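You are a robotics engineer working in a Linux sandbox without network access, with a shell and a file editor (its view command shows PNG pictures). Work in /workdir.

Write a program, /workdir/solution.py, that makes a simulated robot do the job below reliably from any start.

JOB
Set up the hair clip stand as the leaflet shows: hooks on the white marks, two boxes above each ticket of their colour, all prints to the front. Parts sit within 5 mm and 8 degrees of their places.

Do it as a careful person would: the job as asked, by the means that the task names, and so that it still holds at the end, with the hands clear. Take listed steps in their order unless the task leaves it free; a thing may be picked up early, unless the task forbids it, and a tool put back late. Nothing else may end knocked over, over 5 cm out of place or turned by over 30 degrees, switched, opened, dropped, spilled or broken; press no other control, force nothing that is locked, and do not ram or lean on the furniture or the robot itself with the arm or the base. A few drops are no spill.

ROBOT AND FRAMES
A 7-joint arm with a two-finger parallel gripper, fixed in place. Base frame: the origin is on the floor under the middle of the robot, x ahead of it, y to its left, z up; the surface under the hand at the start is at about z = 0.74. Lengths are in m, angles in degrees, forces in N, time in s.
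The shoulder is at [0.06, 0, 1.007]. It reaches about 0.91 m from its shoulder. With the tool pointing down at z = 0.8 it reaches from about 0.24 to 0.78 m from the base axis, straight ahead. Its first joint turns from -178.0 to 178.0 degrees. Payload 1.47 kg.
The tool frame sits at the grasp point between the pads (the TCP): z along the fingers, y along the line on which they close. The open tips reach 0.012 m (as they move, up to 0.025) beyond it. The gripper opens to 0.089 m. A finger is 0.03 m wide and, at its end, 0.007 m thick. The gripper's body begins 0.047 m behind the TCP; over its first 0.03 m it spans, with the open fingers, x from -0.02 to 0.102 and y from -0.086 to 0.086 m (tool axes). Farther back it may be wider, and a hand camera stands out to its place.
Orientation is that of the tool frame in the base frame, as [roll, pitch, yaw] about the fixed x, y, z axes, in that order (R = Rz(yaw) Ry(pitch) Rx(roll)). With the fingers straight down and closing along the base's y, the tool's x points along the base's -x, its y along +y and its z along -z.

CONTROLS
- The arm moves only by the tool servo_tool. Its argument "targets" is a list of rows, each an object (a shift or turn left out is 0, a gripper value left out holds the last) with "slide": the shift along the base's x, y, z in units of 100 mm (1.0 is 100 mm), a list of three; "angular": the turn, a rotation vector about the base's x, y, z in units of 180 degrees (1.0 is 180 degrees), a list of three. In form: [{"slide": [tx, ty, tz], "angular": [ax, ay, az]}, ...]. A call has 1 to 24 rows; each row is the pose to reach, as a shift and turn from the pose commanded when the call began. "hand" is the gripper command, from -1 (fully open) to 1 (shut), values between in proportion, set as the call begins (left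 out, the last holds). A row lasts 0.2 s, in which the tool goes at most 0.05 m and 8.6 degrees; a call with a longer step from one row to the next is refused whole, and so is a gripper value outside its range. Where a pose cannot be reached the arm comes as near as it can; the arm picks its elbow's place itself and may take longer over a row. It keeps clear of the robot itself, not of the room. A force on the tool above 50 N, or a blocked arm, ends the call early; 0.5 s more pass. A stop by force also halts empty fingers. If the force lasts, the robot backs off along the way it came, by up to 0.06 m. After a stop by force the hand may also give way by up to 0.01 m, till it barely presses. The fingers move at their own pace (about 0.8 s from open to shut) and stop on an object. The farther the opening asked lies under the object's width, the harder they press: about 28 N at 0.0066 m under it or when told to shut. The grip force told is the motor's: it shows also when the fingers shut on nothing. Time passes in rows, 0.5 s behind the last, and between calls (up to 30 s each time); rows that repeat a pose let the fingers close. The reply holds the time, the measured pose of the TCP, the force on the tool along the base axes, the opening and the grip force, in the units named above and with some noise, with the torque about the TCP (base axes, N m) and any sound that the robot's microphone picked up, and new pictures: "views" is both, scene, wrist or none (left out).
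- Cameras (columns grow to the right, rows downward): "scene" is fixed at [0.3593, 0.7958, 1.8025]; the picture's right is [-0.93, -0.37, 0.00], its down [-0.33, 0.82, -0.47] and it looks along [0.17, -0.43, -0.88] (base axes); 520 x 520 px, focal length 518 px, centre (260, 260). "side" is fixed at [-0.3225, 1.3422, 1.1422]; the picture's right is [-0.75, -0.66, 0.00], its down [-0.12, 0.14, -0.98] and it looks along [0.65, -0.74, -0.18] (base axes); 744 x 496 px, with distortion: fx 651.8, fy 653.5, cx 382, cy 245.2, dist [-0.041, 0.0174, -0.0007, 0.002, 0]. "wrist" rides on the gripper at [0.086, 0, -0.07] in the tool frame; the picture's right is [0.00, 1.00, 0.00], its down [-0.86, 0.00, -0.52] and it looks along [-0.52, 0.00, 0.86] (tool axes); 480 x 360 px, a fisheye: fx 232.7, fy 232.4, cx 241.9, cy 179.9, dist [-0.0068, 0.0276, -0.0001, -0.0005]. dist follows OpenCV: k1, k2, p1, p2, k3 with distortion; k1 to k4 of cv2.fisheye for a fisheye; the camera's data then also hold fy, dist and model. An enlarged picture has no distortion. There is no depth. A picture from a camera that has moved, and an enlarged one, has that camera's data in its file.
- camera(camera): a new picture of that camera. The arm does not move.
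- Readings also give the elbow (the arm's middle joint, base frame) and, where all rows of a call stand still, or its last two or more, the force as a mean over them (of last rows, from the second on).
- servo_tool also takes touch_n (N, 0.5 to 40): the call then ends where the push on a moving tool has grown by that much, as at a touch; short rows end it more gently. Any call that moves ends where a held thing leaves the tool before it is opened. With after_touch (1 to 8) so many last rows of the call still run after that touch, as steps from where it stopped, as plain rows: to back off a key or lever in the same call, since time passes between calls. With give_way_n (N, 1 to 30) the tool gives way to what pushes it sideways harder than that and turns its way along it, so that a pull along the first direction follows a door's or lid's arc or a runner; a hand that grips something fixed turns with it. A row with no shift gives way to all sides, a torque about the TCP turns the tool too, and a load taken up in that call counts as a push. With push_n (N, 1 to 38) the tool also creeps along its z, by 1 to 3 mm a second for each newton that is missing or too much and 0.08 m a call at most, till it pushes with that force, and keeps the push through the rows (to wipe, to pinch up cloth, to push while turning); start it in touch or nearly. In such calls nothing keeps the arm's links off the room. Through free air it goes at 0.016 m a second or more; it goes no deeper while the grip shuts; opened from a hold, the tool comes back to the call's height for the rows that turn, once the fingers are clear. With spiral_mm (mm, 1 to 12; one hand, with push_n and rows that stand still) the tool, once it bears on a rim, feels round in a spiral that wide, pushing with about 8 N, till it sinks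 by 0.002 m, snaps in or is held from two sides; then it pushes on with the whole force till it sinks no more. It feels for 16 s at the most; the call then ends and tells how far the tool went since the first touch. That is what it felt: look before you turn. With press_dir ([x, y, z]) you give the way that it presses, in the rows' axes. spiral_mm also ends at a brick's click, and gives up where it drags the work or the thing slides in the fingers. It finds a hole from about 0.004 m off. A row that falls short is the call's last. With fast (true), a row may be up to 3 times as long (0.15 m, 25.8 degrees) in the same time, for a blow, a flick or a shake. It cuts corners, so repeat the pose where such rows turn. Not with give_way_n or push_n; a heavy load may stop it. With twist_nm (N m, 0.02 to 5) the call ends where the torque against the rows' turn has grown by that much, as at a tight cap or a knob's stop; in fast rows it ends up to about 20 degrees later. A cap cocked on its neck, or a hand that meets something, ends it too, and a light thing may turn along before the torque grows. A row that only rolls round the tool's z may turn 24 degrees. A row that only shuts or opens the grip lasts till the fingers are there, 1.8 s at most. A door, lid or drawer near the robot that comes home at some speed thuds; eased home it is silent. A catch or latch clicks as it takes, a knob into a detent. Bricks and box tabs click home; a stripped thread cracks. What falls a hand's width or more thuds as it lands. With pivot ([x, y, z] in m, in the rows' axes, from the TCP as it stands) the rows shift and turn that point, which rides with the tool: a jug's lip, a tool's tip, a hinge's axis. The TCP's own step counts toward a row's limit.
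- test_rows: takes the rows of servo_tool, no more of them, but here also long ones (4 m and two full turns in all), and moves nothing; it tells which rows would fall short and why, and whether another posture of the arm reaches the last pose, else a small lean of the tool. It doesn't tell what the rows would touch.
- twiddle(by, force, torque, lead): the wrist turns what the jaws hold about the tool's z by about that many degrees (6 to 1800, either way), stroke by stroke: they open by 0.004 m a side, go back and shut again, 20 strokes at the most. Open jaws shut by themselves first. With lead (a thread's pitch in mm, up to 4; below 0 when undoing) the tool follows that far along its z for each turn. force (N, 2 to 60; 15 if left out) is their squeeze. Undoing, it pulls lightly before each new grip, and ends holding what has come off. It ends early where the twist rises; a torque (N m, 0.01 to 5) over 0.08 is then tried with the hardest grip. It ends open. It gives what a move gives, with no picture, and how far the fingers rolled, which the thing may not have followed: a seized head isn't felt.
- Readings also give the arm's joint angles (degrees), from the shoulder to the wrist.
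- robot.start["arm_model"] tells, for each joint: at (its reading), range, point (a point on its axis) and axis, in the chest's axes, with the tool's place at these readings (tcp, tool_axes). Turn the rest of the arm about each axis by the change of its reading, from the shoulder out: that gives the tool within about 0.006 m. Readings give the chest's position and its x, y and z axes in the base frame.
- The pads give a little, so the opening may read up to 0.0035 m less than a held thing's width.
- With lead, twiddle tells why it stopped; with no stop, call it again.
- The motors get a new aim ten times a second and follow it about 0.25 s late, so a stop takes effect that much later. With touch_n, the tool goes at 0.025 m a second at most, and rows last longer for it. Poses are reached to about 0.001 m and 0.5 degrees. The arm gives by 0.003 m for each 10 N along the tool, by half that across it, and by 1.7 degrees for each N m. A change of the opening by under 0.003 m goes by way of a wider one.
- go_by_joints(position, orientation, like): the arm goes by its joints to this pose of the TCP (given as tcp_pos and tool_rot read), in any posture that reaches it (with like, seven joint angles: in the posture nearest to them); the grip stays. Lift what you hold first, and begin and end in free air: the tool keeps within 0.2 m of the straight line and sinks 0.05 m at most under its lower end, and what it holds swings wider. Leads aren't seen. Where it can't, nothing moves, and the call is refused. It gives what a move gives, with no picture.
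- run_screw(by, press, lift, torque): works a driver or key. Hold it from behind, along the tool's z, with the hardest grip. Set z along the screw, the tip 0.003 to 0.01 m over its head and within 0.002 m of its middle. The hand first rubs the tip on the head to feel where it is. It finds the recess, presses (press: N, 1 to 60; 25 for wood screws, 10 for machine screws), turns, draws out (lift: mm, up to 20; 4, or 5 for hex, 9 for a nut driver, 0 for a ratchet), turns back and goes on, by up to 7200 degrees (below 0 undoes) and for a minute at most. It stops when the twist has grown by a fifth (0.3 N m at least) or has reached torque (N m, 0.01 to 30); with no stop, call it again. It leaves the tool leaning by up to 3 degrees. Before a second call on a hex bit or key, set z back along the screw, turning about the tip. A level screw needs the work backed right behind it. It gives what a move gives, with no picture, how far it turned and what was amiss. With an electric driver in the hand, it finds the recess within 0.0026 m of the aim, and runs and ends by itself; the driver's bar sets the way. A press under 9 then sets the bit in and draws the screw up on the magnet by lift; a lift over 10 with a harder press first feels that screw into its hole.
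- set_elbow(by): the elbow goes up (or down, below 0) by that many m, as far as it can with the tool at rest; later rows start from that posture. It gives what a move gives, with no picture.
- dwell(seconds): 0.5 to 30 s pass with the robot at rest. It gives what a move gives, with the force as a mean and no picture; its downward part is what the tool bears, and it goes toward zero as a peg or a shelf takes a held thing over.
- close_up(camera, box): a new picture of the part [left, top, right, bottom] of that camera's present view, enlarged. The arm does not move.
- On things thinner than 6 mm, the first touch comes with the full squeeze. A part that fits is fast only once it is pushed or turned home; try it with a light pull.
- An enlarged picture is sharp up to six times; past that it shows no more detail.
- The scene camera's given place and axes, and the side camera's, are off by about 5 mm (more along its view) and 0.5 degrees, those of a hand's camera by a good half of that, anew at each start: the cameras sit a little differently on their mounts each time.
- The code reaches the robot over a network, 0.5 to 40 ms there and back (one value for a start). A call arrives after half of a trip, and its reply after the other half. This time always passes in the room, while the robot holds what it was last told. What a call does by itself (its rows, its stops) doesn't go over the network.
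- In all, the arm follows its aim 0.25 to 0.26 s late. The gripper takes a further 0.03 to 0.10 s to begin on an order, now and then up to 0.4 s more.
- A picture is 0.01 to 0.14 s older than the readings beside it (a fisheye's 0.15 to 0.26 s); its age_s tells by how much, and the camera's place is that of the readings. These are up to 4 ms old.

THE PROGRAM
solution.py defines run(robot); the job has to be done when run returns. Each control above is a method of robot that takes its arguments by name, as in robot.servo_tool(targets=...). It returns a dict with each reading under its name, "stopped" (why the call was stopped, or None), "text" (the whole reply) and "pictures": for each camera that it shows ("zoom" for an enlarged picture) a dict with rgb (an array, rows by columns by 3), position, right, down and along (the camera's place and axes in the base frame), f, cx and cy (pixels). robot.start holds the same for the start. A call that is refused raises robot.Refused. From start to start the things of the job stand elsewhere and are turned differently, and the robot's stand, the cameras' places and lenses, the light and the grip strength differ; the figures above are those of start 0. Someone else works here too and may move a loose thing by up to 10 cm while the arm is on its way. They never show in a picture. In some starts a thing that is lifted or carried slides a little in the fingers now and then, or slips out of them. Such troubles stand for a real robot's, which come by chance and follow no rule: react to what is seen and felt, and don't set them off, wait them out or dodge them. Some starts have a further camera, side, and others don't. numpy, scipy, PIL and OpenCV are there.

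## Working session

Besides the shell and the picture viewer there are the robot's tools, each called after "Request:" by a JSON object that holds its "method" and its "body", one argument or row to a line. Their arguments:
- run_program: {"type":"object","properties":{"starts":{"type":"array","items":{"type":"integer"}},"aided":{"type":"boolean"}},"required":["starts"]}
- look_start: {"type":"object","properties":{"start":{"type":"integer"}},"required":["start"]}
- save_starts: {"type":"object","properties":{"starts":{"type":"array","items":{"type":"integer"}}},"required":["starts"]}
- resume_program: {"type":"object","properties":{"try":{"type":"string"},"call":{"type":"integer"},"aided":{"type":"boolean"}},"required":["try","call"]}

Start 0 reads:
time_s: 0.0
tcp_pos: [0.3399, 0.1948, 1.1195]
tool_rot: [180.0, 0.0, 180.0]
contact_force: [-0.2, 0.2, -0.5]
torque: [0.01, -0.01, -0.04]
opening: 0.0888
finger_force: 0.1
joint angles: [55.1, -26.7, -14.8, 116.3, -6.6, 89.6, -138.1]
elbow: [0.0215, -0.0779, 1.2936]
chest position: [-0.0, -0.0, 1.007]
chest axes: [[1.0, 0.0, 0.0], [0.0, 1.0, 0.0], [0.0, 0.0, 1.0]]
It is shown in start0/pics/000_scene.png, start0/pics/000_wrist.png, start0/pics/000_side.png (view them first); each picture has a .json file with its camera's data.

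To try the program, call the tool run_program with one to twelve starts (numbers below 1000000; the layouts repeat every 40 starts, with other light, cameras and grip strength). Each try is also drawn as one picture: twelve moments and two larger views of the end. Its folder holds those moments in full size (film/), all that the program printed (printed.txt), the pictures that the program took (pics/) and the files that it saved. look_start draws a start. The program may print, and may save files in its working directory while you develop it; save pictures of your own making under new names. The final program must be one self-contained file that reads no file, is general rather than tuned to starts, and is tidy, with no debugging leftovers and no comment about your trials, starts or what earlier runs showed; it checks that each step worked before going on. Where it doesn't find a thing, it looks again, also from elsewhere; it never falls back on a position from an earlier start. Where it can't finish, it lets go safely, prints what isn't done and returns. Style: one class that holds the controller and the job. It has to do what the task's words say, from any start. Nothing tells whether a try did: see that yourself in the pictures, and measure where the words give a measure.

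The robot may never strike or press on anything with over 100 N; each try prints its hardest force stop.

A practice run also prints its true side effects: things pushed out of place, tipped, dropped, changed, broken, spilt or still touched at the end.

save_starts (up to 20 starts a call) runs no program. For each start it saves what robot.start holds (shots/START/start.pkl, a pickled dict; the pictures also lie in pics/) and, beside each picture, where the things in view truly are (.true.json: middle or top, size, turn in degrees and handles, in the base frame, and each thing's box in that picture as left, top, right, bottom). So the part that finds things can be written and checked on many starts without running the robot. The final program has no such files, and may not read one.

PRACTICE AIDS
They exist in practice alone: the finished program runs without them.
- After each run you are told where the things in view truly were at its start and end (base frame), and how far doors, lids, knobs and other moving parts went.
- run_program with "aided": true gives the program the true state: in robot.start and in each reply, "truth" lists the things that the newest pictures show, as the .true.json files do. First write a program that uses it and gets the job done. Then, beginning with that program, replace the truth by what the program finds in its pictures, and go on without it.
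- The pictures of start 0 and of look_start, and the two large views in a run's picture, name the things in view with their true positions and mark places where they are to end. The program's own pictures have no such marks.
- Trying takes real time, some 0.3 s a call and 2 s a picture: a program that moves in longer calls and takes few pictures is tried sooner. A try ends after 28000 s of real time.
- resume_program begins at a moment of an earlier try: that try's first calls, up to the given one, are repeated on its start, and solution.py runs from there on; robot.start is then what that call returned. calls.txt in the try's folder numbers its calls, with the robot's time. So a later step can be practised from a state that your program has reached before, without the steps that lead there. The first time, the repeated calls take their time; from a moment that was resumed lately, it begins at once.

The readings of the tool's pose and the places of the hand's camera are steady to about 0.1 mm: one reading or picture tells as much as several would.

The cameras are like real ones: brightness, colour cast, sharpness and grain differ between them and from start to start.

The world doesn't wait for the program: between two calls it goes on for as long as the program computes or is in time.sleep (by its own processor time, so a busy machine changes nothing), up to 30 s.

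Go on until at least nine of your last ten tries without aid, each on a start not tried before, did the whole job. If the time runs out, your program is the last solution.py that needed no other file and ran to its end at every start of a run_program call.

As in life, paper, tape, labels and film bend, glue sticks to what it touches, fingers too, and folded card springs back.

```bash
cd /workdir; ls -laR . | head -50; for f in start0/pics/*.json; do echo $f; cat $f; echo; done; nproc; free -g; python3 -c "import cv2, scipy, numpy; print(cv2.__version__, scipy.__version__, numpy.__version__)"
```

```text
.:
total 16
drwxr-xr-x  4 agent agent 4096 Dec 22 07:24 .
drwxr-xr-x 22 root  root  4096 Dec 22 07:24 ..
drwxr-xr-x  2 agent agent 4096 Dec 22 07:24 pics
drwxr-xr-x  3 agent agent 4096 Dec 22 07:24 start0

./pics:
total 8
drwxr-xr-x 2 agent agent 4096 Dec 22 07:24 .
drwxr-xr-x 4 agent agent 4096 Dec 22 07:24 ..

./start0:
total 12
drwxr-xr-x 3 agent agent 4096 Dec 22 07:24 .
drwxr-xr-x 4 agent agent 4096 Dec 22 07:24 ..
drwxr-xr-x 2 agent agent 4096 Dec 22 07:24 pics

./start0/pics:
total 1052
drwxr-xr-x 2 agent agent   4096 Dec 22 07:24 .
drwxr-xr-x 3 agent agent   4096 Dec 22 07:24 ..
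-rw-r--r-- 1 agent agent    199 Jan  1  1970 000_scene.json
-rw-r--r-- 1 agent agent 373090 Jan  1  1970 000_scene.png
-rw-r--r-- 1 agent agent    273 Jan  1  1970 000_side.json
-rw-r--r-- 1 agent agent 451158 Jan  1  1970 000_side.png
-rw-r--r-- 1 agent agent    274 Jan  1  1970 000_wrist.json
-rw-r--r-- 1 agent agent 223364 Jan  1  1970 000_wrist.png
start0/pics/000_scene.json
{"position": [0.3593, 0.7958, 1.8025], "right": [-0.9297, -0.3684, 0.0], "down": [-0.3259, 0.8225, -0.4661], "along": [0.1717, -0.4333, -0.8847], "f": 518.1, "cx": 260.0, "cy": 260.0, "age_s": 0.048}
start0/pics/000_side.json
{"position": [-0.3225, 1.3422, 1.1422], "right": [-0.7501, -0.6613, 0.0], "down": [-0.1217, 0.138, -0.9829], "along": [0.65, -0.7373, -0.184], "f": 651.8, "cx": 382.0, "cy": 245.2, "fy": 653.5, "dist": [-0.041, 0.0174, -0.0007, 0.002, 0], "model": "radial", "age_s": 0.043}
start0/pics/000_wrist.json
{"position": [0.2537, 0.1954, 1.1897], "right": [-0.0015, 1.0, -0.0004], "down": [0.8556, 0.0014, 0.5177], "along": [0.5177, 0.0005, -0.8556], "f": 232.7, "cx": 241.9, "cy": 179.9, "fy": 232.4, "dist": [-0.0068, 0.0276, -0.0001, -0.0005], "model": "fisheye", "age_s": 0.251}
2
               total        used        free      shared  buff/cache   available
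Mem:               3           0           3           0           0           3
Swap:              0           0           0
4.12.0 1.16.1 2.3.5
```

View /workdir/start0/pics/000_scene.png

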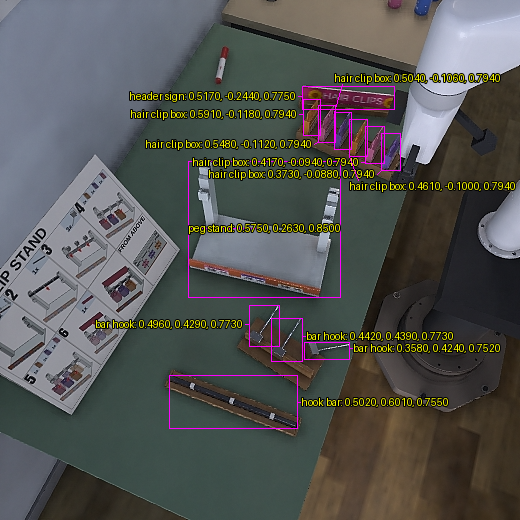

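View /workdir/start0/pics/000_wrist.png

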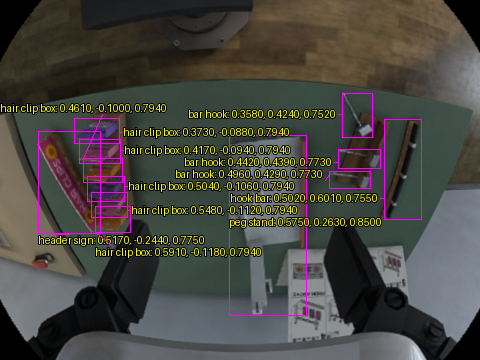

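View /workdir/start0/pics/000_side.png

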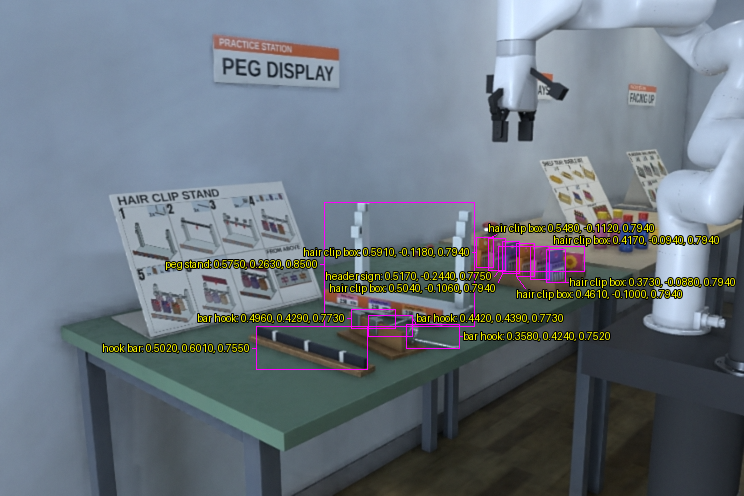

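Request:
{"method": "save_starts", "body": {
  "starts": [0,1,2,3,4,5,6,7,8,9,10,11,12,13,14,15,16,17,18,19]
}}

```text
shots/0: start.pkl, pics/000_scene.true.json, pics/000_wrist.true.json, pics/000_side.true.json
shots/1: start.pkl, pics/000_scene.true.json, pics/000_wrist.true.json, pics/000_side.true.json
shots/2: start.pkl, pics/000_scene.true.json, pics/000_wrist.true.json, pics/000_side.true.json
shots/3: start.pkl, pics/000_scene.true.json, pics/000_wrist.true.json, pics/000_side.true.json
shots/4: start.pkl, pics/000_scene.true.json, pics/000_wrist.true.json, pics/000_side.true.json
shots/5: start.pkl, pics/000_scene.true.json, pics/000_wrist.true.json, pics/000_side.true.json
shots/6: start.pkl, pics/000_scene.true.json, pics/000_wrist.true.json, pics/000_side.true.json
shots/7: start.pkl, pics/000_scene.true.json, pics/000_wrist.true.json, pics/000_side.true.json
shots/8: start.pkl, pics/000_scene.true.json, pics/000_wrist.true.json, pics/000_side.true.json
shots/9: start.pkl, pics/000_scene.true.json, pics/000_wrist.true.json, pics/000_side.true.json
shots/10: start.pkl, pics/000_scene.true.json, pics/000_wrist.true.json, pics/000_side.true.json
shots/11: start.pkl, pics/000_scene.true.json, pics/000_wrist.true.json, pics/000_side.true.json
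shots/12: start.pkl, pics/000_scene.true.json, pics/000_wrist.true.json, pics/000_side.true.json
shots/13: start.pkl, pics/000_scene.true.json, pics/000_wrist.true.json, pics/000_side.true.json
shots/14: start.pkl, pics/000_scene.true.json, pics/000_wrist.true.json, pics/000_side.true.json
shots/15: start.pkl, pics/000_scene.true.json, pics/000_wrist.true.json, pics/000_side.true.json
shots/16: start.pkl, pics/000_scene.true.json, pics/000_wrist.true.json, pics/000_side.true.json
shots/17: start.pkl, pics/000_scene.true.json, pics/000_wrist.true.json, pics/000_side.true.json
shots/18: start.pkl, pics/000_scene.true.json, pics/000_wrist.true.json, pics/000_side.true.json
shots/19: start.pkl, pics/000_scene.true.json, pics/000_wrist.true.json, pics/000_side.true.json
```

Request:
{"method": "look_start", "body": {
  "start": 1
}}

```text
time_s: 0.0
tcp_pos: [0.196, 0.482, 1.1295]
tool_rot: [-180.0, 0.0, -180.0]
contact_force: [-0.1, -0.3, 1.1]
torque: [-0.01, 0.0, -0.01]
opening: 0.0885
finger_force: 0.2
joint angles: [73.8, 6.1, 0.5, 82.8, 0.0, 91.0, -105.7]
elbow: [0.0846, 0.0808, 1.2932]
chest position: [0.0, 0.0001, 1.007]
chest axes: [[1.0, 0.0, 0.0], [0.0, 1.0, 0.0], [0.0, 0.0, 1.0]]
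pictures: runs/002_start1/pics/000_scene.png, runs/002_start1/pics/000_wrist.png, runs/002_start1/pics/000_side.png
```

```bash
cd /workdir; ls -R shots/0 runs; cat shots/0/pics/000_scene.true.json; echo; python3 -c "
import pickle
s=pickle.load(open('shots/0/start.pkl','rb'))
for k,v in s.items():
    if k!='pictures': print(k, repr(v))
for k,v in s['pictures'].items():
    print(k,{a:(b if a!='rgb' else b.shape) for a,b in v.items()})
"
```

```text
runs:
002_start1

runs/002_start1:
pics

runs/002_start1/pics:
000_scene.json
000_scene.png
000_side.json
000_side.png
000_wrist.json
000_wrist.png

shots/0:
pics
start.pkl

shots/0/pics:
000_scene.json
000_scene.png
000_scene.true.json
000_side.json
000_side.png
000_side.true.json
000_wrist.json
000_wrist.png
000_wrist.true.json
{"time_s": 0.0, "things": [{"name": "peg stand", "centre": [0.575, 0.263, 0.85], "size": [0.3, 0.15, 0.22], "yaw": -172.0, "tilt": 0, "foot_top_z": [0.74, 0.96], "box": [188, 161, 340, 297]}, {"name": "hook bar", "centre": [0.502, 0.601, 0.755], "size": [0.27, 0.008, 0.022], "yaw": 2.0, "tilt": 0, "foot_top_z": [0.744, 0.766], "box": [169, 375, 297, 428]}, {"name": "header sign", "centre": [0.517, -0.244, 0.775], "size": [0.27, 0.004, 0.062], "yaw": -166.0, "tilt": 0, "foot_top_z": [0.744, 0.806], "box": [302, 86, 394, 109]}, {"name": "bar hook", "centre": [0.358, 0.424, 0.752], "size": [0.026, 0.097, 0.03], "yaw": -54.0, "tilt": 17, "foot_top_z": [0.724, 0.781], "box": [304, 342, 349, 359]}, {"name": "hair clip box", "centre": [0.417, -0.094, 0.794], "size": [0.056, 0.016, 0.101], "yaw": -98.0, "tilt": 0, "foot_top_z": [0.744, 0.845], "box": [365, 126, 384, 163]}, {"name": "hair clip box", "centre": [0.548, -0.112, 0.794], "size": [0.056, 0.016, 0.101], "yaw": -98.0, "tilt": 0, "foot_top_z": [0.744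, 0.845], "box": [318, 105, 335, 142]}, {"name": "bar hook", "centre": [0.442, 0.439, 0.773], "size": [0.026, 0.097, 0.03], "yaw": -11.0, "tilt": 1, "foot_top_z": [0.758, 0.789], "box": [271, 318, 302, 361]}, {"name": "hair clip box", "centre": [0.373, -0.088, 0.794], "size": [0.056, 0.016, 0.101], "yaw": -98.0, "tilt": 0, "foot_top_z": [0.744, 0.845], "box": [381, 133, 400, 170]}, {"name": "hair clip box", "centre": [0.504, -0.106, 0.794], "size": [0.056, 0.016, 0.101], "yaw": -98.0, "tilt": 0, "foot_top_z": [0.744, 0.845], "box": [334, 112, 351, 149]}, {"name": "bar hook", "centre": [0.496, 0.429, 0.773], "size": [0.026, 0.097, 0.03], "yaw": -11.0, "tilt": 1, "foot_top_z": [0.758, 0.789], "box": [249, 305, 279, 346]}, {"name": "hair clip box", "centre": [0.461, -0.1, 0.794], "size": [0.056, 0.016, 0.101], "yaw": -98.0, "tilt": 0, "foot_top_z": [0.744, 0.845], "box": [349, 119, 367, 156]}, {"name": "hair clip box", "centre": [0.591, -0.118, 0.794], "size": [0.056, 0.016, 0.101], "yaw": -98.0, "tilt": 0, "foot_top_z": [0.744, 0.845], "box": [303, 99, 320, 135]}]}
stopped None
text 'time_s: 0.0\ntcp_pos: [0.3399, 0.1948, 1.1195]\ntool_rot: [180.0, 0.0, 180.0]\ncontact_force: [-0.2, 0.2, -0.5]\ntorque: [0.01, -0.01, -0.04]\nopening: 0.0888\nfinger_force: 0.1\njoint angles: [55.1, -26.7, -14.8, 116.3, -6.6, 89.6, -138.1]\nelbow: [0.0215, -0.0779, 1.2936]\nchest position: [-0.0, -0.0, 1.007]\nchest axes: [[1.0, 0.0, 0.0], [0.0, 1.0, 0.0], [0.0, 0.0, 1.0]]'
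time_s 0.0
tcp_pos [0.3399, 0.1948, 1.1195]
tool_rot [180.0, 0.0, 180.0]
contact_force [-0.2, 0.2, -0.5]
torque [0.01, -0.01, -0.04]
opening 0.0888
finger_force 0.1
joint angles [55.1, -26.7, -14.8, 116.3, -6.6, 89.6, -138.1]
elbow [0.0215, -0.0779, 1.2936]
chest position [-0.0, -0.0, 1.007]
chest axes [[1.0, 0.0, 0.0], [0.0, 1.0, 0.0], [0.0, 0.0, 1.0]]
arm_model {'at': [55.14, -26.65, -14.82, 116.28, -6.59, 89.61, -138.12], 'range': [[-175.0, 175.0], [-116.0, 118.0], [-175.0, 175.0], [-3.0, 181.0], [-175.0, 175.0], [-95.0, 178.0], [-175.0, 175.0]], 'point': [[0.06, 0.0, 0.0], [0.06, 0.0, 0.0], [-0.0151, -0.1079, 0.2619], [0.0218, -0.0783, 0.2846], [0.2831, 0.1441, 0.3593], [0.2831, 0.1441, 0.3593], [0.3397, 0.1948, 0.2623]], 'axis': [[0.0, 0.0, 1.0], [-0.8206, 0.5716, 0.0], [-0.2564, -0.3681, 0.8937], [-0.6626, 0.7401, 0.1148], [0.7445, 0.6676, -0.0068], [-0.6676, 0.7445, 0.0], [0.0, 0.0, -1.0]], 'slides': [False, False, False, False, False, False, False], 'tcp': [0.3397, 0.1948, 0.1125], 'tool_axes': [[-1.0, 0.0, 0.0], [0.0, 1.0, 0.0], [0.0, 0.0, -1.0]]}
scene {'position': array([0.3593, 0.7958, 1.8025]), 'right': array([-0.9297, -0.3684,  0.    ]), 'down': array([-0.3259,  0.8225, -0.4661]), 'along': array([ 0.1717, -0.4333, -0.8847]), 'f': 518.1, 'cx': 260.0, 'cy': 260.0, 'age_s': 0.048, 'rgb': (520, 520, 3)}
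wrist {'position': array([0.2537, 0.1954, 1.1897]), 'right': array([-1.5e-03,  1.0e+00, -4.0e-04]), 'down': array([0.8556, 0.0014, 0.5177]), 'along': array([ 5.177e-01,  5.000e-04, -8.556e-01]), 'f': 232.7, 'cx': 241.9, 'cy': 179.9, 'fy': 232.4, 'dist': array([-0.0068,  0.0276, -0.0001, -0.0005]), 'model': 'fisheye', 'age_s': 0.251, 'rgb': (360, 480, 3)}
side {'position': array([-0.3225,  1.3422,  1.1422]), 'right': array([-0.7501, -0.6613,  0.    ]), 'down': array([-0.1217,  0.138 , -0.9829]), 'along': array([ 0.65  , -0.7373, -0.184 ]), 'f': 651.8, 'cx': 382.0, 'cy': 245.2, 'fy': 653.5, 'dist': array([-0.041 ,  0.0174, -0.0007,  0.002 ,  0.    ]), 'model': 'radial', 'age_s': 0.043, 'rgb': (496, 744, 3)}
```

View /workdir/runs/002_start1/pics/000_scene.png

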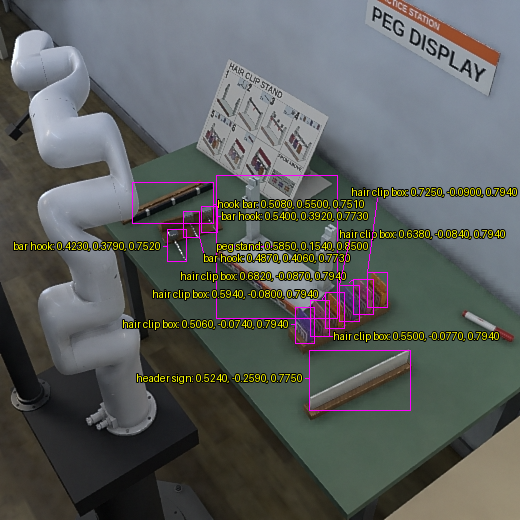

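Request:
{"method": "save_starts", "body": {
  "starts": [20,21,22,23,24,25,26,27,28,29,30,31,32,33,34,35,36,37,38,39]
}}

```text
shots/20: start.pkl, pics/000_scene.true.json, pics/000_wrist.true.json, pics/000_side.true.json
shots/21: start.pkl, pics/000_scene.true.json, pics/000_wrist.true.json, pics/000_side.true.json
shots/22: start.pkl, pics/000_scene.true.json, pics/000_wrist.true.json, pics/000_side.true.json
shots/23: start.pkl, pics/000_scene.true.json, pics/000_wrist.true.json, pics/000_side.true.json
shots/24: start.pkl, pics/000_scene.true.json, pics/000_wrist.true.json, pics/000_side.true.json
shots/25: start.pkl, pics/000_scene.true.json, pics/000_wrist.true.json, pics/000_side.true.json
shots/26: start.pkl, pics/000_scene.true.json, pics/000_wrist.true.json, pics/000_side.true.json
shots/27: start.pkl, pics/000_scene.true.json, pics/000_wrist.true.json, pics/000_side.true.json
shots/28: start.pkl, pics/000_scene.true.json, pics/000_wrist.true.json, pics/000_side.true.json
shots/29: start.pkl, pics/000_scene.true.json, pics/000_wrist.true.json, pics/000_side.true.json
shots/30: start.pkl, pics/000_scene.true.json, pics/000_wrist.true.json, pics/000_side.true.json
shots/31: start.pkl, pics/000_scene.true.json, pics/000_wrist.true.json, pics/000_side.true.json
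shots/32: start.pkl, pics/000_scene.true.json, pics/000_wrist.true.json, pics/000_side.true.json
shots/33: start.pkl, pics/000_scene.true.json, pics/000_wrist.true.json, pics/000_side.true.json
shots/34: start.pkl, pics/000_scene.true.json, pics/000_wrist.true.json, pics/000_side.true.json
shots/35: start.pkl, pics/000_scene.true.json, pics/000_wrist.true.json, pics/000_side.true.json
shots/36: start.pkl, pics/000_scene.true.json, pics/000_wrist.true.json, pics/000_side.true.json
shots/37: start.pkl, pics/000_scene.true.json, pics/000_wrist.true.json, pics/000_side.true.json
shots/38: start.pkl, pics/000_scene.true.json, pics/000_wrist.true.json, pics/000_side.true.json
shots/39: start.pkl, pics/000_scene.true.json, pics/000_wrist.true.json, pics/000_side.true.json
```

```bash
cd /workdir; cat > layouts.py <<'EOF'
import json,glob,pickle,numpy as np
def things(s):
    out=[]
    for c in ['scene','side','wrist']:
        try: t=json.load(open(f'shots/{s}/pics/000_{c}.true.json'))['things']
        except FileNotFoundError: continue
        for x in t:
            if not any(y['name']==x['name'] and y['centre']==x['centre'] for y in out): out.append(x)
    return out
if __name__=='__main__':
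  for s in range(40):
    st=pickle.load(open(f'shots/{s}/start.pkl','rb'))
    print('==',s,list(st['pictures']),'tcp',st['tcp_pos'],st['tool_rot'],'chest',st['chest position'],'cam',st['pictures']['scene']['position'])
    T=sorted(things(s),key=lambda x:(x['name'],x['centre'][0]))
    bx=[x for x in T if x['name']=='hair clip box']
    for x in T:
        if x['name']!='hair clip box': print('   ',x['name'],x['centre'],x['size'],x['yaw'],x['tilt'])
    print('    boxes',len(bx),bx[0]['centre'],bx[-1]['centre'],[b['yaw'] for b in bx],bx[0]['size'])
EOF
python3 layouts.py | head -150
```

```text
== 0 ['scene', 'wrist', 'side'] tcp [0.3399, 0.1948, 1.1195] [180.0, 0.0, 180.0] chest [-0.0, -0.0, 1.007] cam [0.3593 0.7958 1.8025]
    bar hook [0.358, 0.424, 0.752] [0.026, 0.097, 0.03] -54.0 17
    bar hook [0.442, 0.439, 0.773] [0.026, 0.097, 0.03] -11.0 1
    bar hook [0.496, 0.429, 0.773] [0.026, 0.097, 0.03] -11.0 1
    header sign [0.517, -0.244, 0.775] [0.27, 0.004, 0.062] -166.0 0
    hook bar [0.502, 0.601, 0.755] [0.27, 0.008, 0.022] 2.0 0
    peg stand [0.575, 0.263, 0.85] [0.3, 0.15, 0.22] -172.0 0
    boxes 6 [0.373, -0.088, 0.794] [0.591, -0.118, 0.794] [-98.0, -98.0, -98.0, -98.0, -98.0, -98.0] [0.056, 0.016, 0.101]
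== 1 ['scene', 'wrist', 'side'] tcp [0.196, 0.482, 1.1295] [-180.0, 0.0, -180.0] chest [0.0, 0.0001, 1.007] cam [-0.2118 -0.8901  2.1492]
    bar hook [0.423, 0.379, 0.752] [0.026, 0.097, 0.03] -8.0 17
    bar hook [0.487, 0.406, 0.773] [0.026, 0.097, 0.03] -14.0 1
    bar hook [0.54, 0.392, 0.773] [0.026, 0.097, 0.03] -14.0 1
    header sign [0.524, -0.259, 0.775] [0.27, 0.004, 0.062] 173.0 0
    hook bar [0.508, 0.55, 0.751] [0.27, 0.008, 0.022] -1.0 0
    peg stand [0.585, 0.154, 0.85] [0.3, 0.15, 0.22] -81.0 0
    boxes 6 [0.506, -0.074, 0.794] [0.725, -0.09, 0.794] [-94.0, -94.0, -94.0, -94.0, -94.0, -94.0] [0.056, 0.016, 0.101]
== 2 ['scene', 'wrist', 'side'] tcp [0.4152, -0.0299, 1.0823] [-180.0, 0.0, -180.0] chest [-0.0, 0.0001, 1.007] cam [-0.4436 -0.2135  2.0056]
    bar hook [0.623, -0.087, 0.773] [0.026, 0.097, 0.03] -36.0 1
    bar hook [0.667, -0.119, 0.773] [0.026, 0.097, 0.03] -36.0 1
    bar hook [0.712, -0.151, 0.773] [0.026, 0.097, 0.03] -36.0 1
    header sign [0.132, -0.568, 0.775] [0.27, 0.004, 0.062] 119.0 0
    hook bar [0.512, -0.042, 0.751] [0.27, 0.008, 0.022] 53.0 0
    hook holder [0.685, -0.095, 0.762] [0.17, 0.08, 0.045] -36.0 0
    peg stand [0.517, -0.317, 0.85] [0.3, 0.15, 0.22] 55.0 0
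    boxes 6 [0.167, -0.399, 0.794] [0.309, -0.567, 0.794] [-140.0, -140.0, -140.0, -140.0, -140.0, -140.0] [0.056, 0.016, 0.101]
== 3 ['scene', 'wrist', 'side'] tcp [0.4208, 0.2414, 1.0461] [-180.0, 0.0, -180.0] chest [-0.0003, 0.0001, 1.0069] cam [0.0696 0.9882 1.5153]
    bar hook [0.369, 0.433, 0.773] [0.026, 0.097, 0.03] -12.0 1
    bar hook [0.422, 0.421, 0.773] [0.026, 0.097, 0.03] -12.0 1
    bar hook [0.47, 0.392, 0.752] [0.026, 0.097, 0.03] 0.0 17
    header sign [0.518, -0.266, 0.775] [0.27, 0.004, 0.062] -166.0 0
    hook bar [0.448, 0.647, 0.751] [0.27, 0.008, 0.022] 5.0 0
    hook holder [0.429, 0.451, 0.762] [0.17, 0.08, 0.045] -12.0 0
    peg stand [0.518, 0.161, 0.85] [0.3, 0.15, 0.22] -89.0 0
    slotted carton [0.461, -0.089, 0.756] [0.067, 0.266, 0.032] -86.0 0
    boxes 6 [0.351, -0.096, 0.794] [0.571, -0.082, 0.794] [-86.0, -86.0, -86.0, -86.0, -86.0, -86.0] [0.056, 0.016, 0.101]
== 4 ['scene', 'wrist', 'side'] tcp [0.3756, 0.2699, 1.1048] [-180.0, 0.0, -180.0] chest [0.0001, -0.0001, 1.0071] cam [-0.2019  0.9051  1.5623]
    bar hook [0.238, 0.483, 0.754] [0.026, 0.097, 0.03] -122.0 14
    bar hook [0.329, 0.476, 0.773] [0.026, 0.097, 0.03] 18.0 1
    bar hook [0.382, 0.494, 0.773] [0.026, 0.097, 0.03] 18.0 1
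    header sign [0.444, -0.174, 0.775] [0.27, 0.004, 0.062] 160.0 0
    hook bar [0.432, 0.725, 0.751] [0.27, 0.008, 0.022] 160.0 0
    hook holder [0.32, 0.505, 0.762] [0.17, 0.08, 0.045] 18.0 0
    peg stand [0.504, 0.246, 0.85] [0.3, 0.15, 0.22] -100.0 0
    boxes 6 [0.365, -0.04, 0.794] [0.58, 0.002, 0.794] [-79.0, -79.0, -79.0, -79.0, -79.0, -79.0] [0.056, 0.016, 0.101]
== 5 ['scene', 'wrist', 'side'] tcp [0.3852, 0.2564, 1.0891] [-180.0, 0.0, 180.0] chest [-0.0, 0.0001, 1.007] cam [-0.2659  1.3113  1.7366]
    bar hook [0.273, 0.515, 0.773] [0.026, 0.097, 0.03] 10.0 1
    bar hook [0.327, 0.524, 0.773] [0.026, 0.097, 0.03] 10.0 1
    bar hook [0.421, 0.553, 0.752] [0.026, 0.097, 0.03] 89.0 17
    header sign [0.372, -0.112, 0.775] [0.27, 0.004, 0.062] 178.0 0
    hook bar [0.37, 0.74, 0.751] [0.27, 0.008, 0.022] -173.0 0
    peg stand [0.506, 0.274, 0.85] [0.3, 0.15, 0.22] -162.0 0
    slotted carton [0.484, 0.026, 0.756] [0.067, 0.266, 0.032] -108.0 0
    boxes 6 [0.379, 0.06, 0.794] [0.588, -0.009, 0.794] [-108.0, -108.0, -108.0, -108.0, -108.0, -108.0] [0.056, 0.016, 0.101]
== 6 ['scene', 'wrist', 'side'] tcp [0.2232, 0.3123, 1.057] [-180.0, 0.0, 180.0] chest [-0.0001, -0.0001, 1.0069] cam [-0.0785 -0.5169  1.9826]
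    bar hook [0.428, 0.422, 0.773] [0.026, 0.097, 0.03] 9.0 1
    bar hook [0.482, 0.431, 0.773] [0.026, 0.097, 0.03] 9.0 1
    bar hook [0.537, 0.439, 0.773] [0.026, 0.097, 0.03] 9.0 1
    header sign [0.584, -0.247, 0.775] [0.27, 0.004, 0.062] 158.0 0
    hook bar [0.43, 0.71, 0.751] [0.27, 0.008, 0.022] 8.0 0
    hook holder [0.477, 0.461, 0.762] [0.17, 0.08, 0.045] 9.0 0
    peg stand [0.563, 0.162, 0.85] [0.3, 0.15, 0.22] 67.0 0
    boxes 6 [0.344, -0.061, 0.794] [0.557, -0.118, 0.794] [-105.0, -105.0, -105.0, -105.0, -105.0, -105.0] [0.056, 0.016, 0.101]
== 7 ['scene', 'wrist', 'side'] tcp [0.276, 0.4336, 1.105] [-180.0, 0.0, 180.0] chest [0.0, -0.0, 1.0069] cam [0.3211 1.1924 1.4559]
    bar hook [0.376, 0.507, 0.773] [0.026, 0.097, 0.03] -28.0 1
    bar hook [0.425, 0.482, 0.773] [0.026, 0.097, 0.03] -28.0 1
    bar hook [0.473, 0.456, 0.773] [0.026, 0.097, 0.03] -28.0 1
    header sign [0.469, -0.149, 0.775] [0.27, 0.004, 0.062] -171.0 0
    hook bar [0.411, 0.615, 0.751] [0.27, 0.008, 0.022] 2.0 0
    hook holder [0.439, 0.509, 0.762] [0.17, 0.08, 0.045] -28.0 0
    peg stand [0.605, 0.298, 0.85] [0.3, 0.15, 0.22] -6.0 0
    boxes 6 [0.446, 0.018, 0.794] [0.663, -0.018, 0.794] [-99.0, -99.0, -99.0, -99.0, -99.0, -99.0] [0.056, 0.016, 0.101]
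== 8 ['scene', 'wrist', 'side'] tcp [0.4243, 0.3242, 1.058] [-180.0, 0.0, 180.0] chest [-0.0001, -0.0001, 1.0071] cam [0.0583 1.0556 1.4292]
    bar holder [0.456, 0.59, 0.745] [0.282, 0.037, 0.01] 0.0 0
    bar hook [0.41, 0.474, 0.773] [0.026, 0.097, 0.03] -9.0 1
    bar hook [0.464, 0.465, 0.773] [0.026, 0.097, 0.03] -9.0 1
    bar hook [0.518, 0.456, 0.773] [0.026, 0.097, 0.03] -9.0 1
    header sign [0.445, -0.236, 0.775] [0.27, 0.004, 0.062] -165.0 0
    hook bar [0.437, 0.687, 0.751] [0.27, 0.008, 0.022] 0.0 0
    hook holder [0.469, 0.495, 0.762] [0.17, 0.08, 0.045] -9.0 0
    peg stand [0.515, 0.204, 0.85] [0.3, 0.15, 0.22] -6.0 0
    boxes 6 [0.421, -0.009, 0.794] [0.639, -0.041, 0.794] [-98.0, -98.0, -98.0, -98.0, -98.0, -98.0] [0.056, 0.016, 0.101]
== 9 ['scene', 'wrist', 'side'] tcp [0.368, 0.1696, 1.0903] [180.0, 0.0, -180.0] chest [-0.0001, 0.0001, 1.0071] cam [0.3179 0.7725 1.7292]
    bar hook [0.49, 0.379, 0.773] [0.026, 0.097, 0.03] 3.0 1
    bar hook [0.544, 0.382, 0.773] [0.026, 0.097, 0.03] 3.0 1
    bar hook [0.619, 0.347, 0.752] [0.026, 0.097, 0.03] -1.0 17
    header sign [0.642, -0.24, 0.775] [0.27, 0.004, 0.062] 179.0 0
    hook bar [0.359, 0.347, 0.751] [0.27, 0.008, 0.022] -86.0 0
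    peg stand [0.674, 0.137, 0.85] [0.3, 0.15, 0.22] -172.0 0
    boxes 6 [0.508, -0.069, 0.794] [0.724, -0.111, 0.794] [-101.0, -101.0, -101.0, -101.0, -101.0, -101.0] [0.056, 0.016, 0.101]
== 10 ['scene', 'wrist', 'side'] tcp [0.444, 0.1308, 1.0368] [180.0, 0.0, 180.0] chest [-0.0, 0.0, 1.0068] cam [-0.0597  0.9289  1.4374]
    bar hook [0.329, 0.384, 0.773] [0.026, 0.097, 0.03] 21.0 1
    bar hook [0.38, 0.404, 0.773] [0.026, 0.097, 0.03] 21.0 1
    bar hook [0.431, 0.423, 0.773] [0.026, 0.097, 0.03] 21.0 1
    header sign [0.378, -0.22, 0.775] [0.27, 0.004, 0.062] 158.0 0
    hook bar [0.398, 0.568, 0.755] [0.27, 0.008, 0.022] 3.0 0
    hook holder [0.369, 0.432, 0.762] [0.17, 0.08, 0.045] 21.0 0
    peg stand [0.424, 0.149, 0.85] [0.3, 0.15, 0.22] 104.0 0
    slotted carton [0.489, -0.071, 0.756] [0.067, 0.266, 0.032] -88.0 0
    boxes 6 [0.379, -0.075, 0.794] [0.599, -0.066, 0.794] [-88.0, -88.0, -88.0, -88.0, -88.0, -88.0] [0.056, 0.016, 0.101]
== 11 ['scene', 'wrist', 'side'] tcp [0.4514, 0.1509, 1.0294] [-180.0, 0.0, -180.0] chest [-0.0, -0.0, 1.0071] cam [-0.2067  0.902   1.4878]
    bar hook [0.378, 0.511, 0.773] [0.026, 0.097, 0.03] 9.0 1
    bar hook [0.432, 0.519, 0.773] [0.026, 0.097, 0.03] 9.0 1
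    bar hook [0.487, 0.527, 0.773] [0.026, 0.097, 0.03] 9.0 1
    header sign [0.52, -0.136, 0.775] [0.27, 0.004, 0.062] -176.0 0
    hook bar [0.406, 0.749, 0.751] [0.27, 0.008, 0.022] -158.0 0
    peg stand [0.495, 0.279, 0.85] [0.3, 0.15, 0.22] -91.0 0
    sign holder [0.52, -0.136, 0.75] [0.282, 0.033, 0.02] 4.0 0
    slotted carton [0.522, 0.006, 0.756] [0.067, 0.266, 0.032] -117.0 0
    boxes 6 [0.424, 0.056, 0.794] [0.62, -0.044, 0.794] [-117.0, -117.0, -117.0, -117.0, -117.0, -117.0] [0.056, 0.016, 0.101]
== 12 ['scene', 'wrist', 'side'] tcp [0.457, -0.0736, 1.0457] [180.0, 0.0, 180.0] chest [-0.0, -0.0001, 1.0071] cam [-0.3465  1.4976  1.878 ]
    bar hook [0.372, 0.419, 0.773] [0.026, 0.097, 0.03] 7.0 1
    bar hook [0.427, 0.425, 0.773] [0.026, 0.097, 0.03] 7.0 1
    bar hook [0.482, 0.431, 0.773] [0.026, 0.097, 0.03] 7.0 1
    header sign [0.438, -0.305, 0.775] [0.27, 0.004, 0.062] -155.0 0
    hook bar [0.419, 0.554, 0.755] [0.27, 0.008, 0.022] 3.0 0
    peg stand [0.525, 0.159, 0.85] [0.3, 0.15, 0.22] -137.0 0
    sign holder [0.438, -0.305, 0.75] [0.282, 0.033, 0.02] 25.0 0
    slotted carton [0.43, -0.13, 0.756] [0.067, 0.266, 0.032] -96.0 0
    boxes 6 [0.321, -0.119, 0.794] [0.539, -0.141, 0.794] [-96.0, -96.0, -96.0, -96.0, -96.0, -96.0] [0.056, 0.016, 0.101]
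== 13 ['scene', 'wrist', 'side'] tcp [0.1284, 0.4654, 1.07] [-180.0, 0.0, 180.0] chest [-0.0, 0.0001, 1.0071] cam [ 0.3131 -0.6268  1.4766]
    bar hook [0.369, 0.39, 0.773] [0.026, 0.097, 0.03] 26.0 1
    bar hook [0.419, 0.415, 0.773] [0.026, 0.097, 0.03] 26.0 1
    bar hook [0.468, 0.439, 0.773] [0.026, 0.097, 0.03] 26.0 1
    header sign [0.448, -0.224, 0.775] [0.27, 0.004, 0.062] 160.0 0
    hook bar [0.433, 0.617, 0.755] [0.27, 0.008, 0.022] -8.0 0
    hook holder [0.405, 0.442, 0.762] [0.17, 0.08, 0.045] 26.0 0
    peg stand [0.566, 0.151, 0.85] [0.3, 0.15, 0.22] -160.0 0
    boxes 6 [0.309, -0.097, 0.794] [0.528, -0.074, 0.794] [-84.0, -84.0, -84.0, -84.0, -84.0, -84.0] [0.056, 0.016, 0.101]
== 14 ['scene', 'wrist', 'side'] tcp [0.3766, 0.1071, 1.0914] [180.0, 0.0, 180.0] chest [0.0001, -0.0002, 1.007] cam [-0.6495  1.2655  1.9975]
    bar hook [0.328, 0.463, 0.773] [0.026, 0.097, 0.03] 30.0 1
    bar hook [0.376, 0.49, 0.773] [0.026, 0.097, 0.03] 30.0 1
    bar hook [0.423, 0.518, 0.773] [0.026, 0.097, 0.03] 30.0 1
    header sign [0.46, -0.197, 0.775] [0.27, 0.004, 0.062] -166.0 0
    hook bar [0.493, 0.722, 0.751] [0.27, 0.008, 0.022] 8.0 0
    peg stand [0.502, 0.228, 0.85] [0.3, 0.15, 0.22] 89.0 0
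    slotted carton [0.47, -0.047, 0.756] [0.067, 0.266, 0.032] -111.0 0
    boxes 6 [0.368, -0.008, 0.794] [0.573, -0.086, 0.794] [-111.0, -111.0, -111.0, -111.0, -111.0, -111.0] [0.056, 0.016, 0.101]
== 15 ['scene', 'wrist', 'side'] tcp [0.3691, 0.1302, 1.0424] [180.0, 0.0, -180.0] chest [0.0, 0.0001, 1.0069] cam [0.3006 1.0344 1.6827]
    bar hook [0.379, 0.475, 0.773] [0.026, 0.097, 0.03] 2.0 1
    bar hook [0.434, 0.477, 0.773] [0.026, 0.097, 0.03] 2.0 1
    bar hook [0.489, 0.479, 0.773] [0.026, 0.097, 0.03] 2.0 1
    header sign [0.448, -0.147, 0.775] [0.27, 0.004, 0.062] -177.0 0
    hook bar [0.505, 0.583, 0.751] [0.27, 0.008, 0.022] 5.0 0
    peg stand [0.503, 0.283, 0.85] [0.3, 0.15, 0.22] -163.0 0
    sign holder [0.448, -0.147, 0.75] [0.282, 0.033, 0.02] 3.0 0
    slotted carton [0.548, -0.038, 0.756] [0.067, 0.266, 0.032] -101.0 0
    boxes 6 [0.44, -0.017, 0.794] [0.656, -0.058, 0.794] [-101.0, -101.0, -101.0, -101.0, -101.0, -101.0] [0.056, 0.016, 0.101]
== 16 ['scene', 'wrist', 'side'] tcp [0.4621, 0.2454, 1.0733] [180.0, 0.0, 180.0] chest [-0.0001, -0.0001, 1.0069] cam [0.0964 1.1065 1.4834]
    bar hook [0.396, 0.521, 0.773] [0.026, 0.097, 0.03] -32.0 1
    bar hook [0.442, 0.491, 0.773] [0.026, 0.097, 0.03] -32.0 1Traceback (most recent call last):
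  File "/workdir/layouts.py", line 13, in <module>
    print('==',s,list(st['pictures']),'tcp',st['tcp_pos'],st['tool_rot'],'chest',st['chest position'],'cam',st['pictures']['scene']['position'])
    ~~~~~^^^^^^^^^^^^^^^^^^^^^^^^^^^^^^^^^^^^^^^^^^^^^^^^^^^^^^^^^^^^^^^^^^^^^^^^^^^^^^^^^^^^^^^^^^^^^^^^^^^^^^^^^^^^^^^^^^^^^^^^^^^^^^^^^^^^^^^
BrokenPipeError: [Errno 32] Broken pipe
```

```bash
cd /workdir; mkdir -p v; python3 -c "
import pickle,cv2,numpy as np
for b in range(0,40,12):
    ims=[]
    for s in range(b,min(b+12,40)):
        st=pickle.load(open(f'shots/{s}/start.pkl','rb'))
        im=st['pictures']['scene']['rgb'][:,:,::-1].copy()
        im=cv2.resize(im,(500,500))
        cv2.putText(im,str(s),(5,25),0,0.8,(0,255,255),2)
        ims.append(im)
    while len(ims)<12: ims.append(ims[0]*0)
    cv2.imwrite(f'v/scenes{b}.png',np.vstack([np.hstack(ims[i:i+4]) for i in range(0,12,4)]))
"
```

```text
(no output)
```

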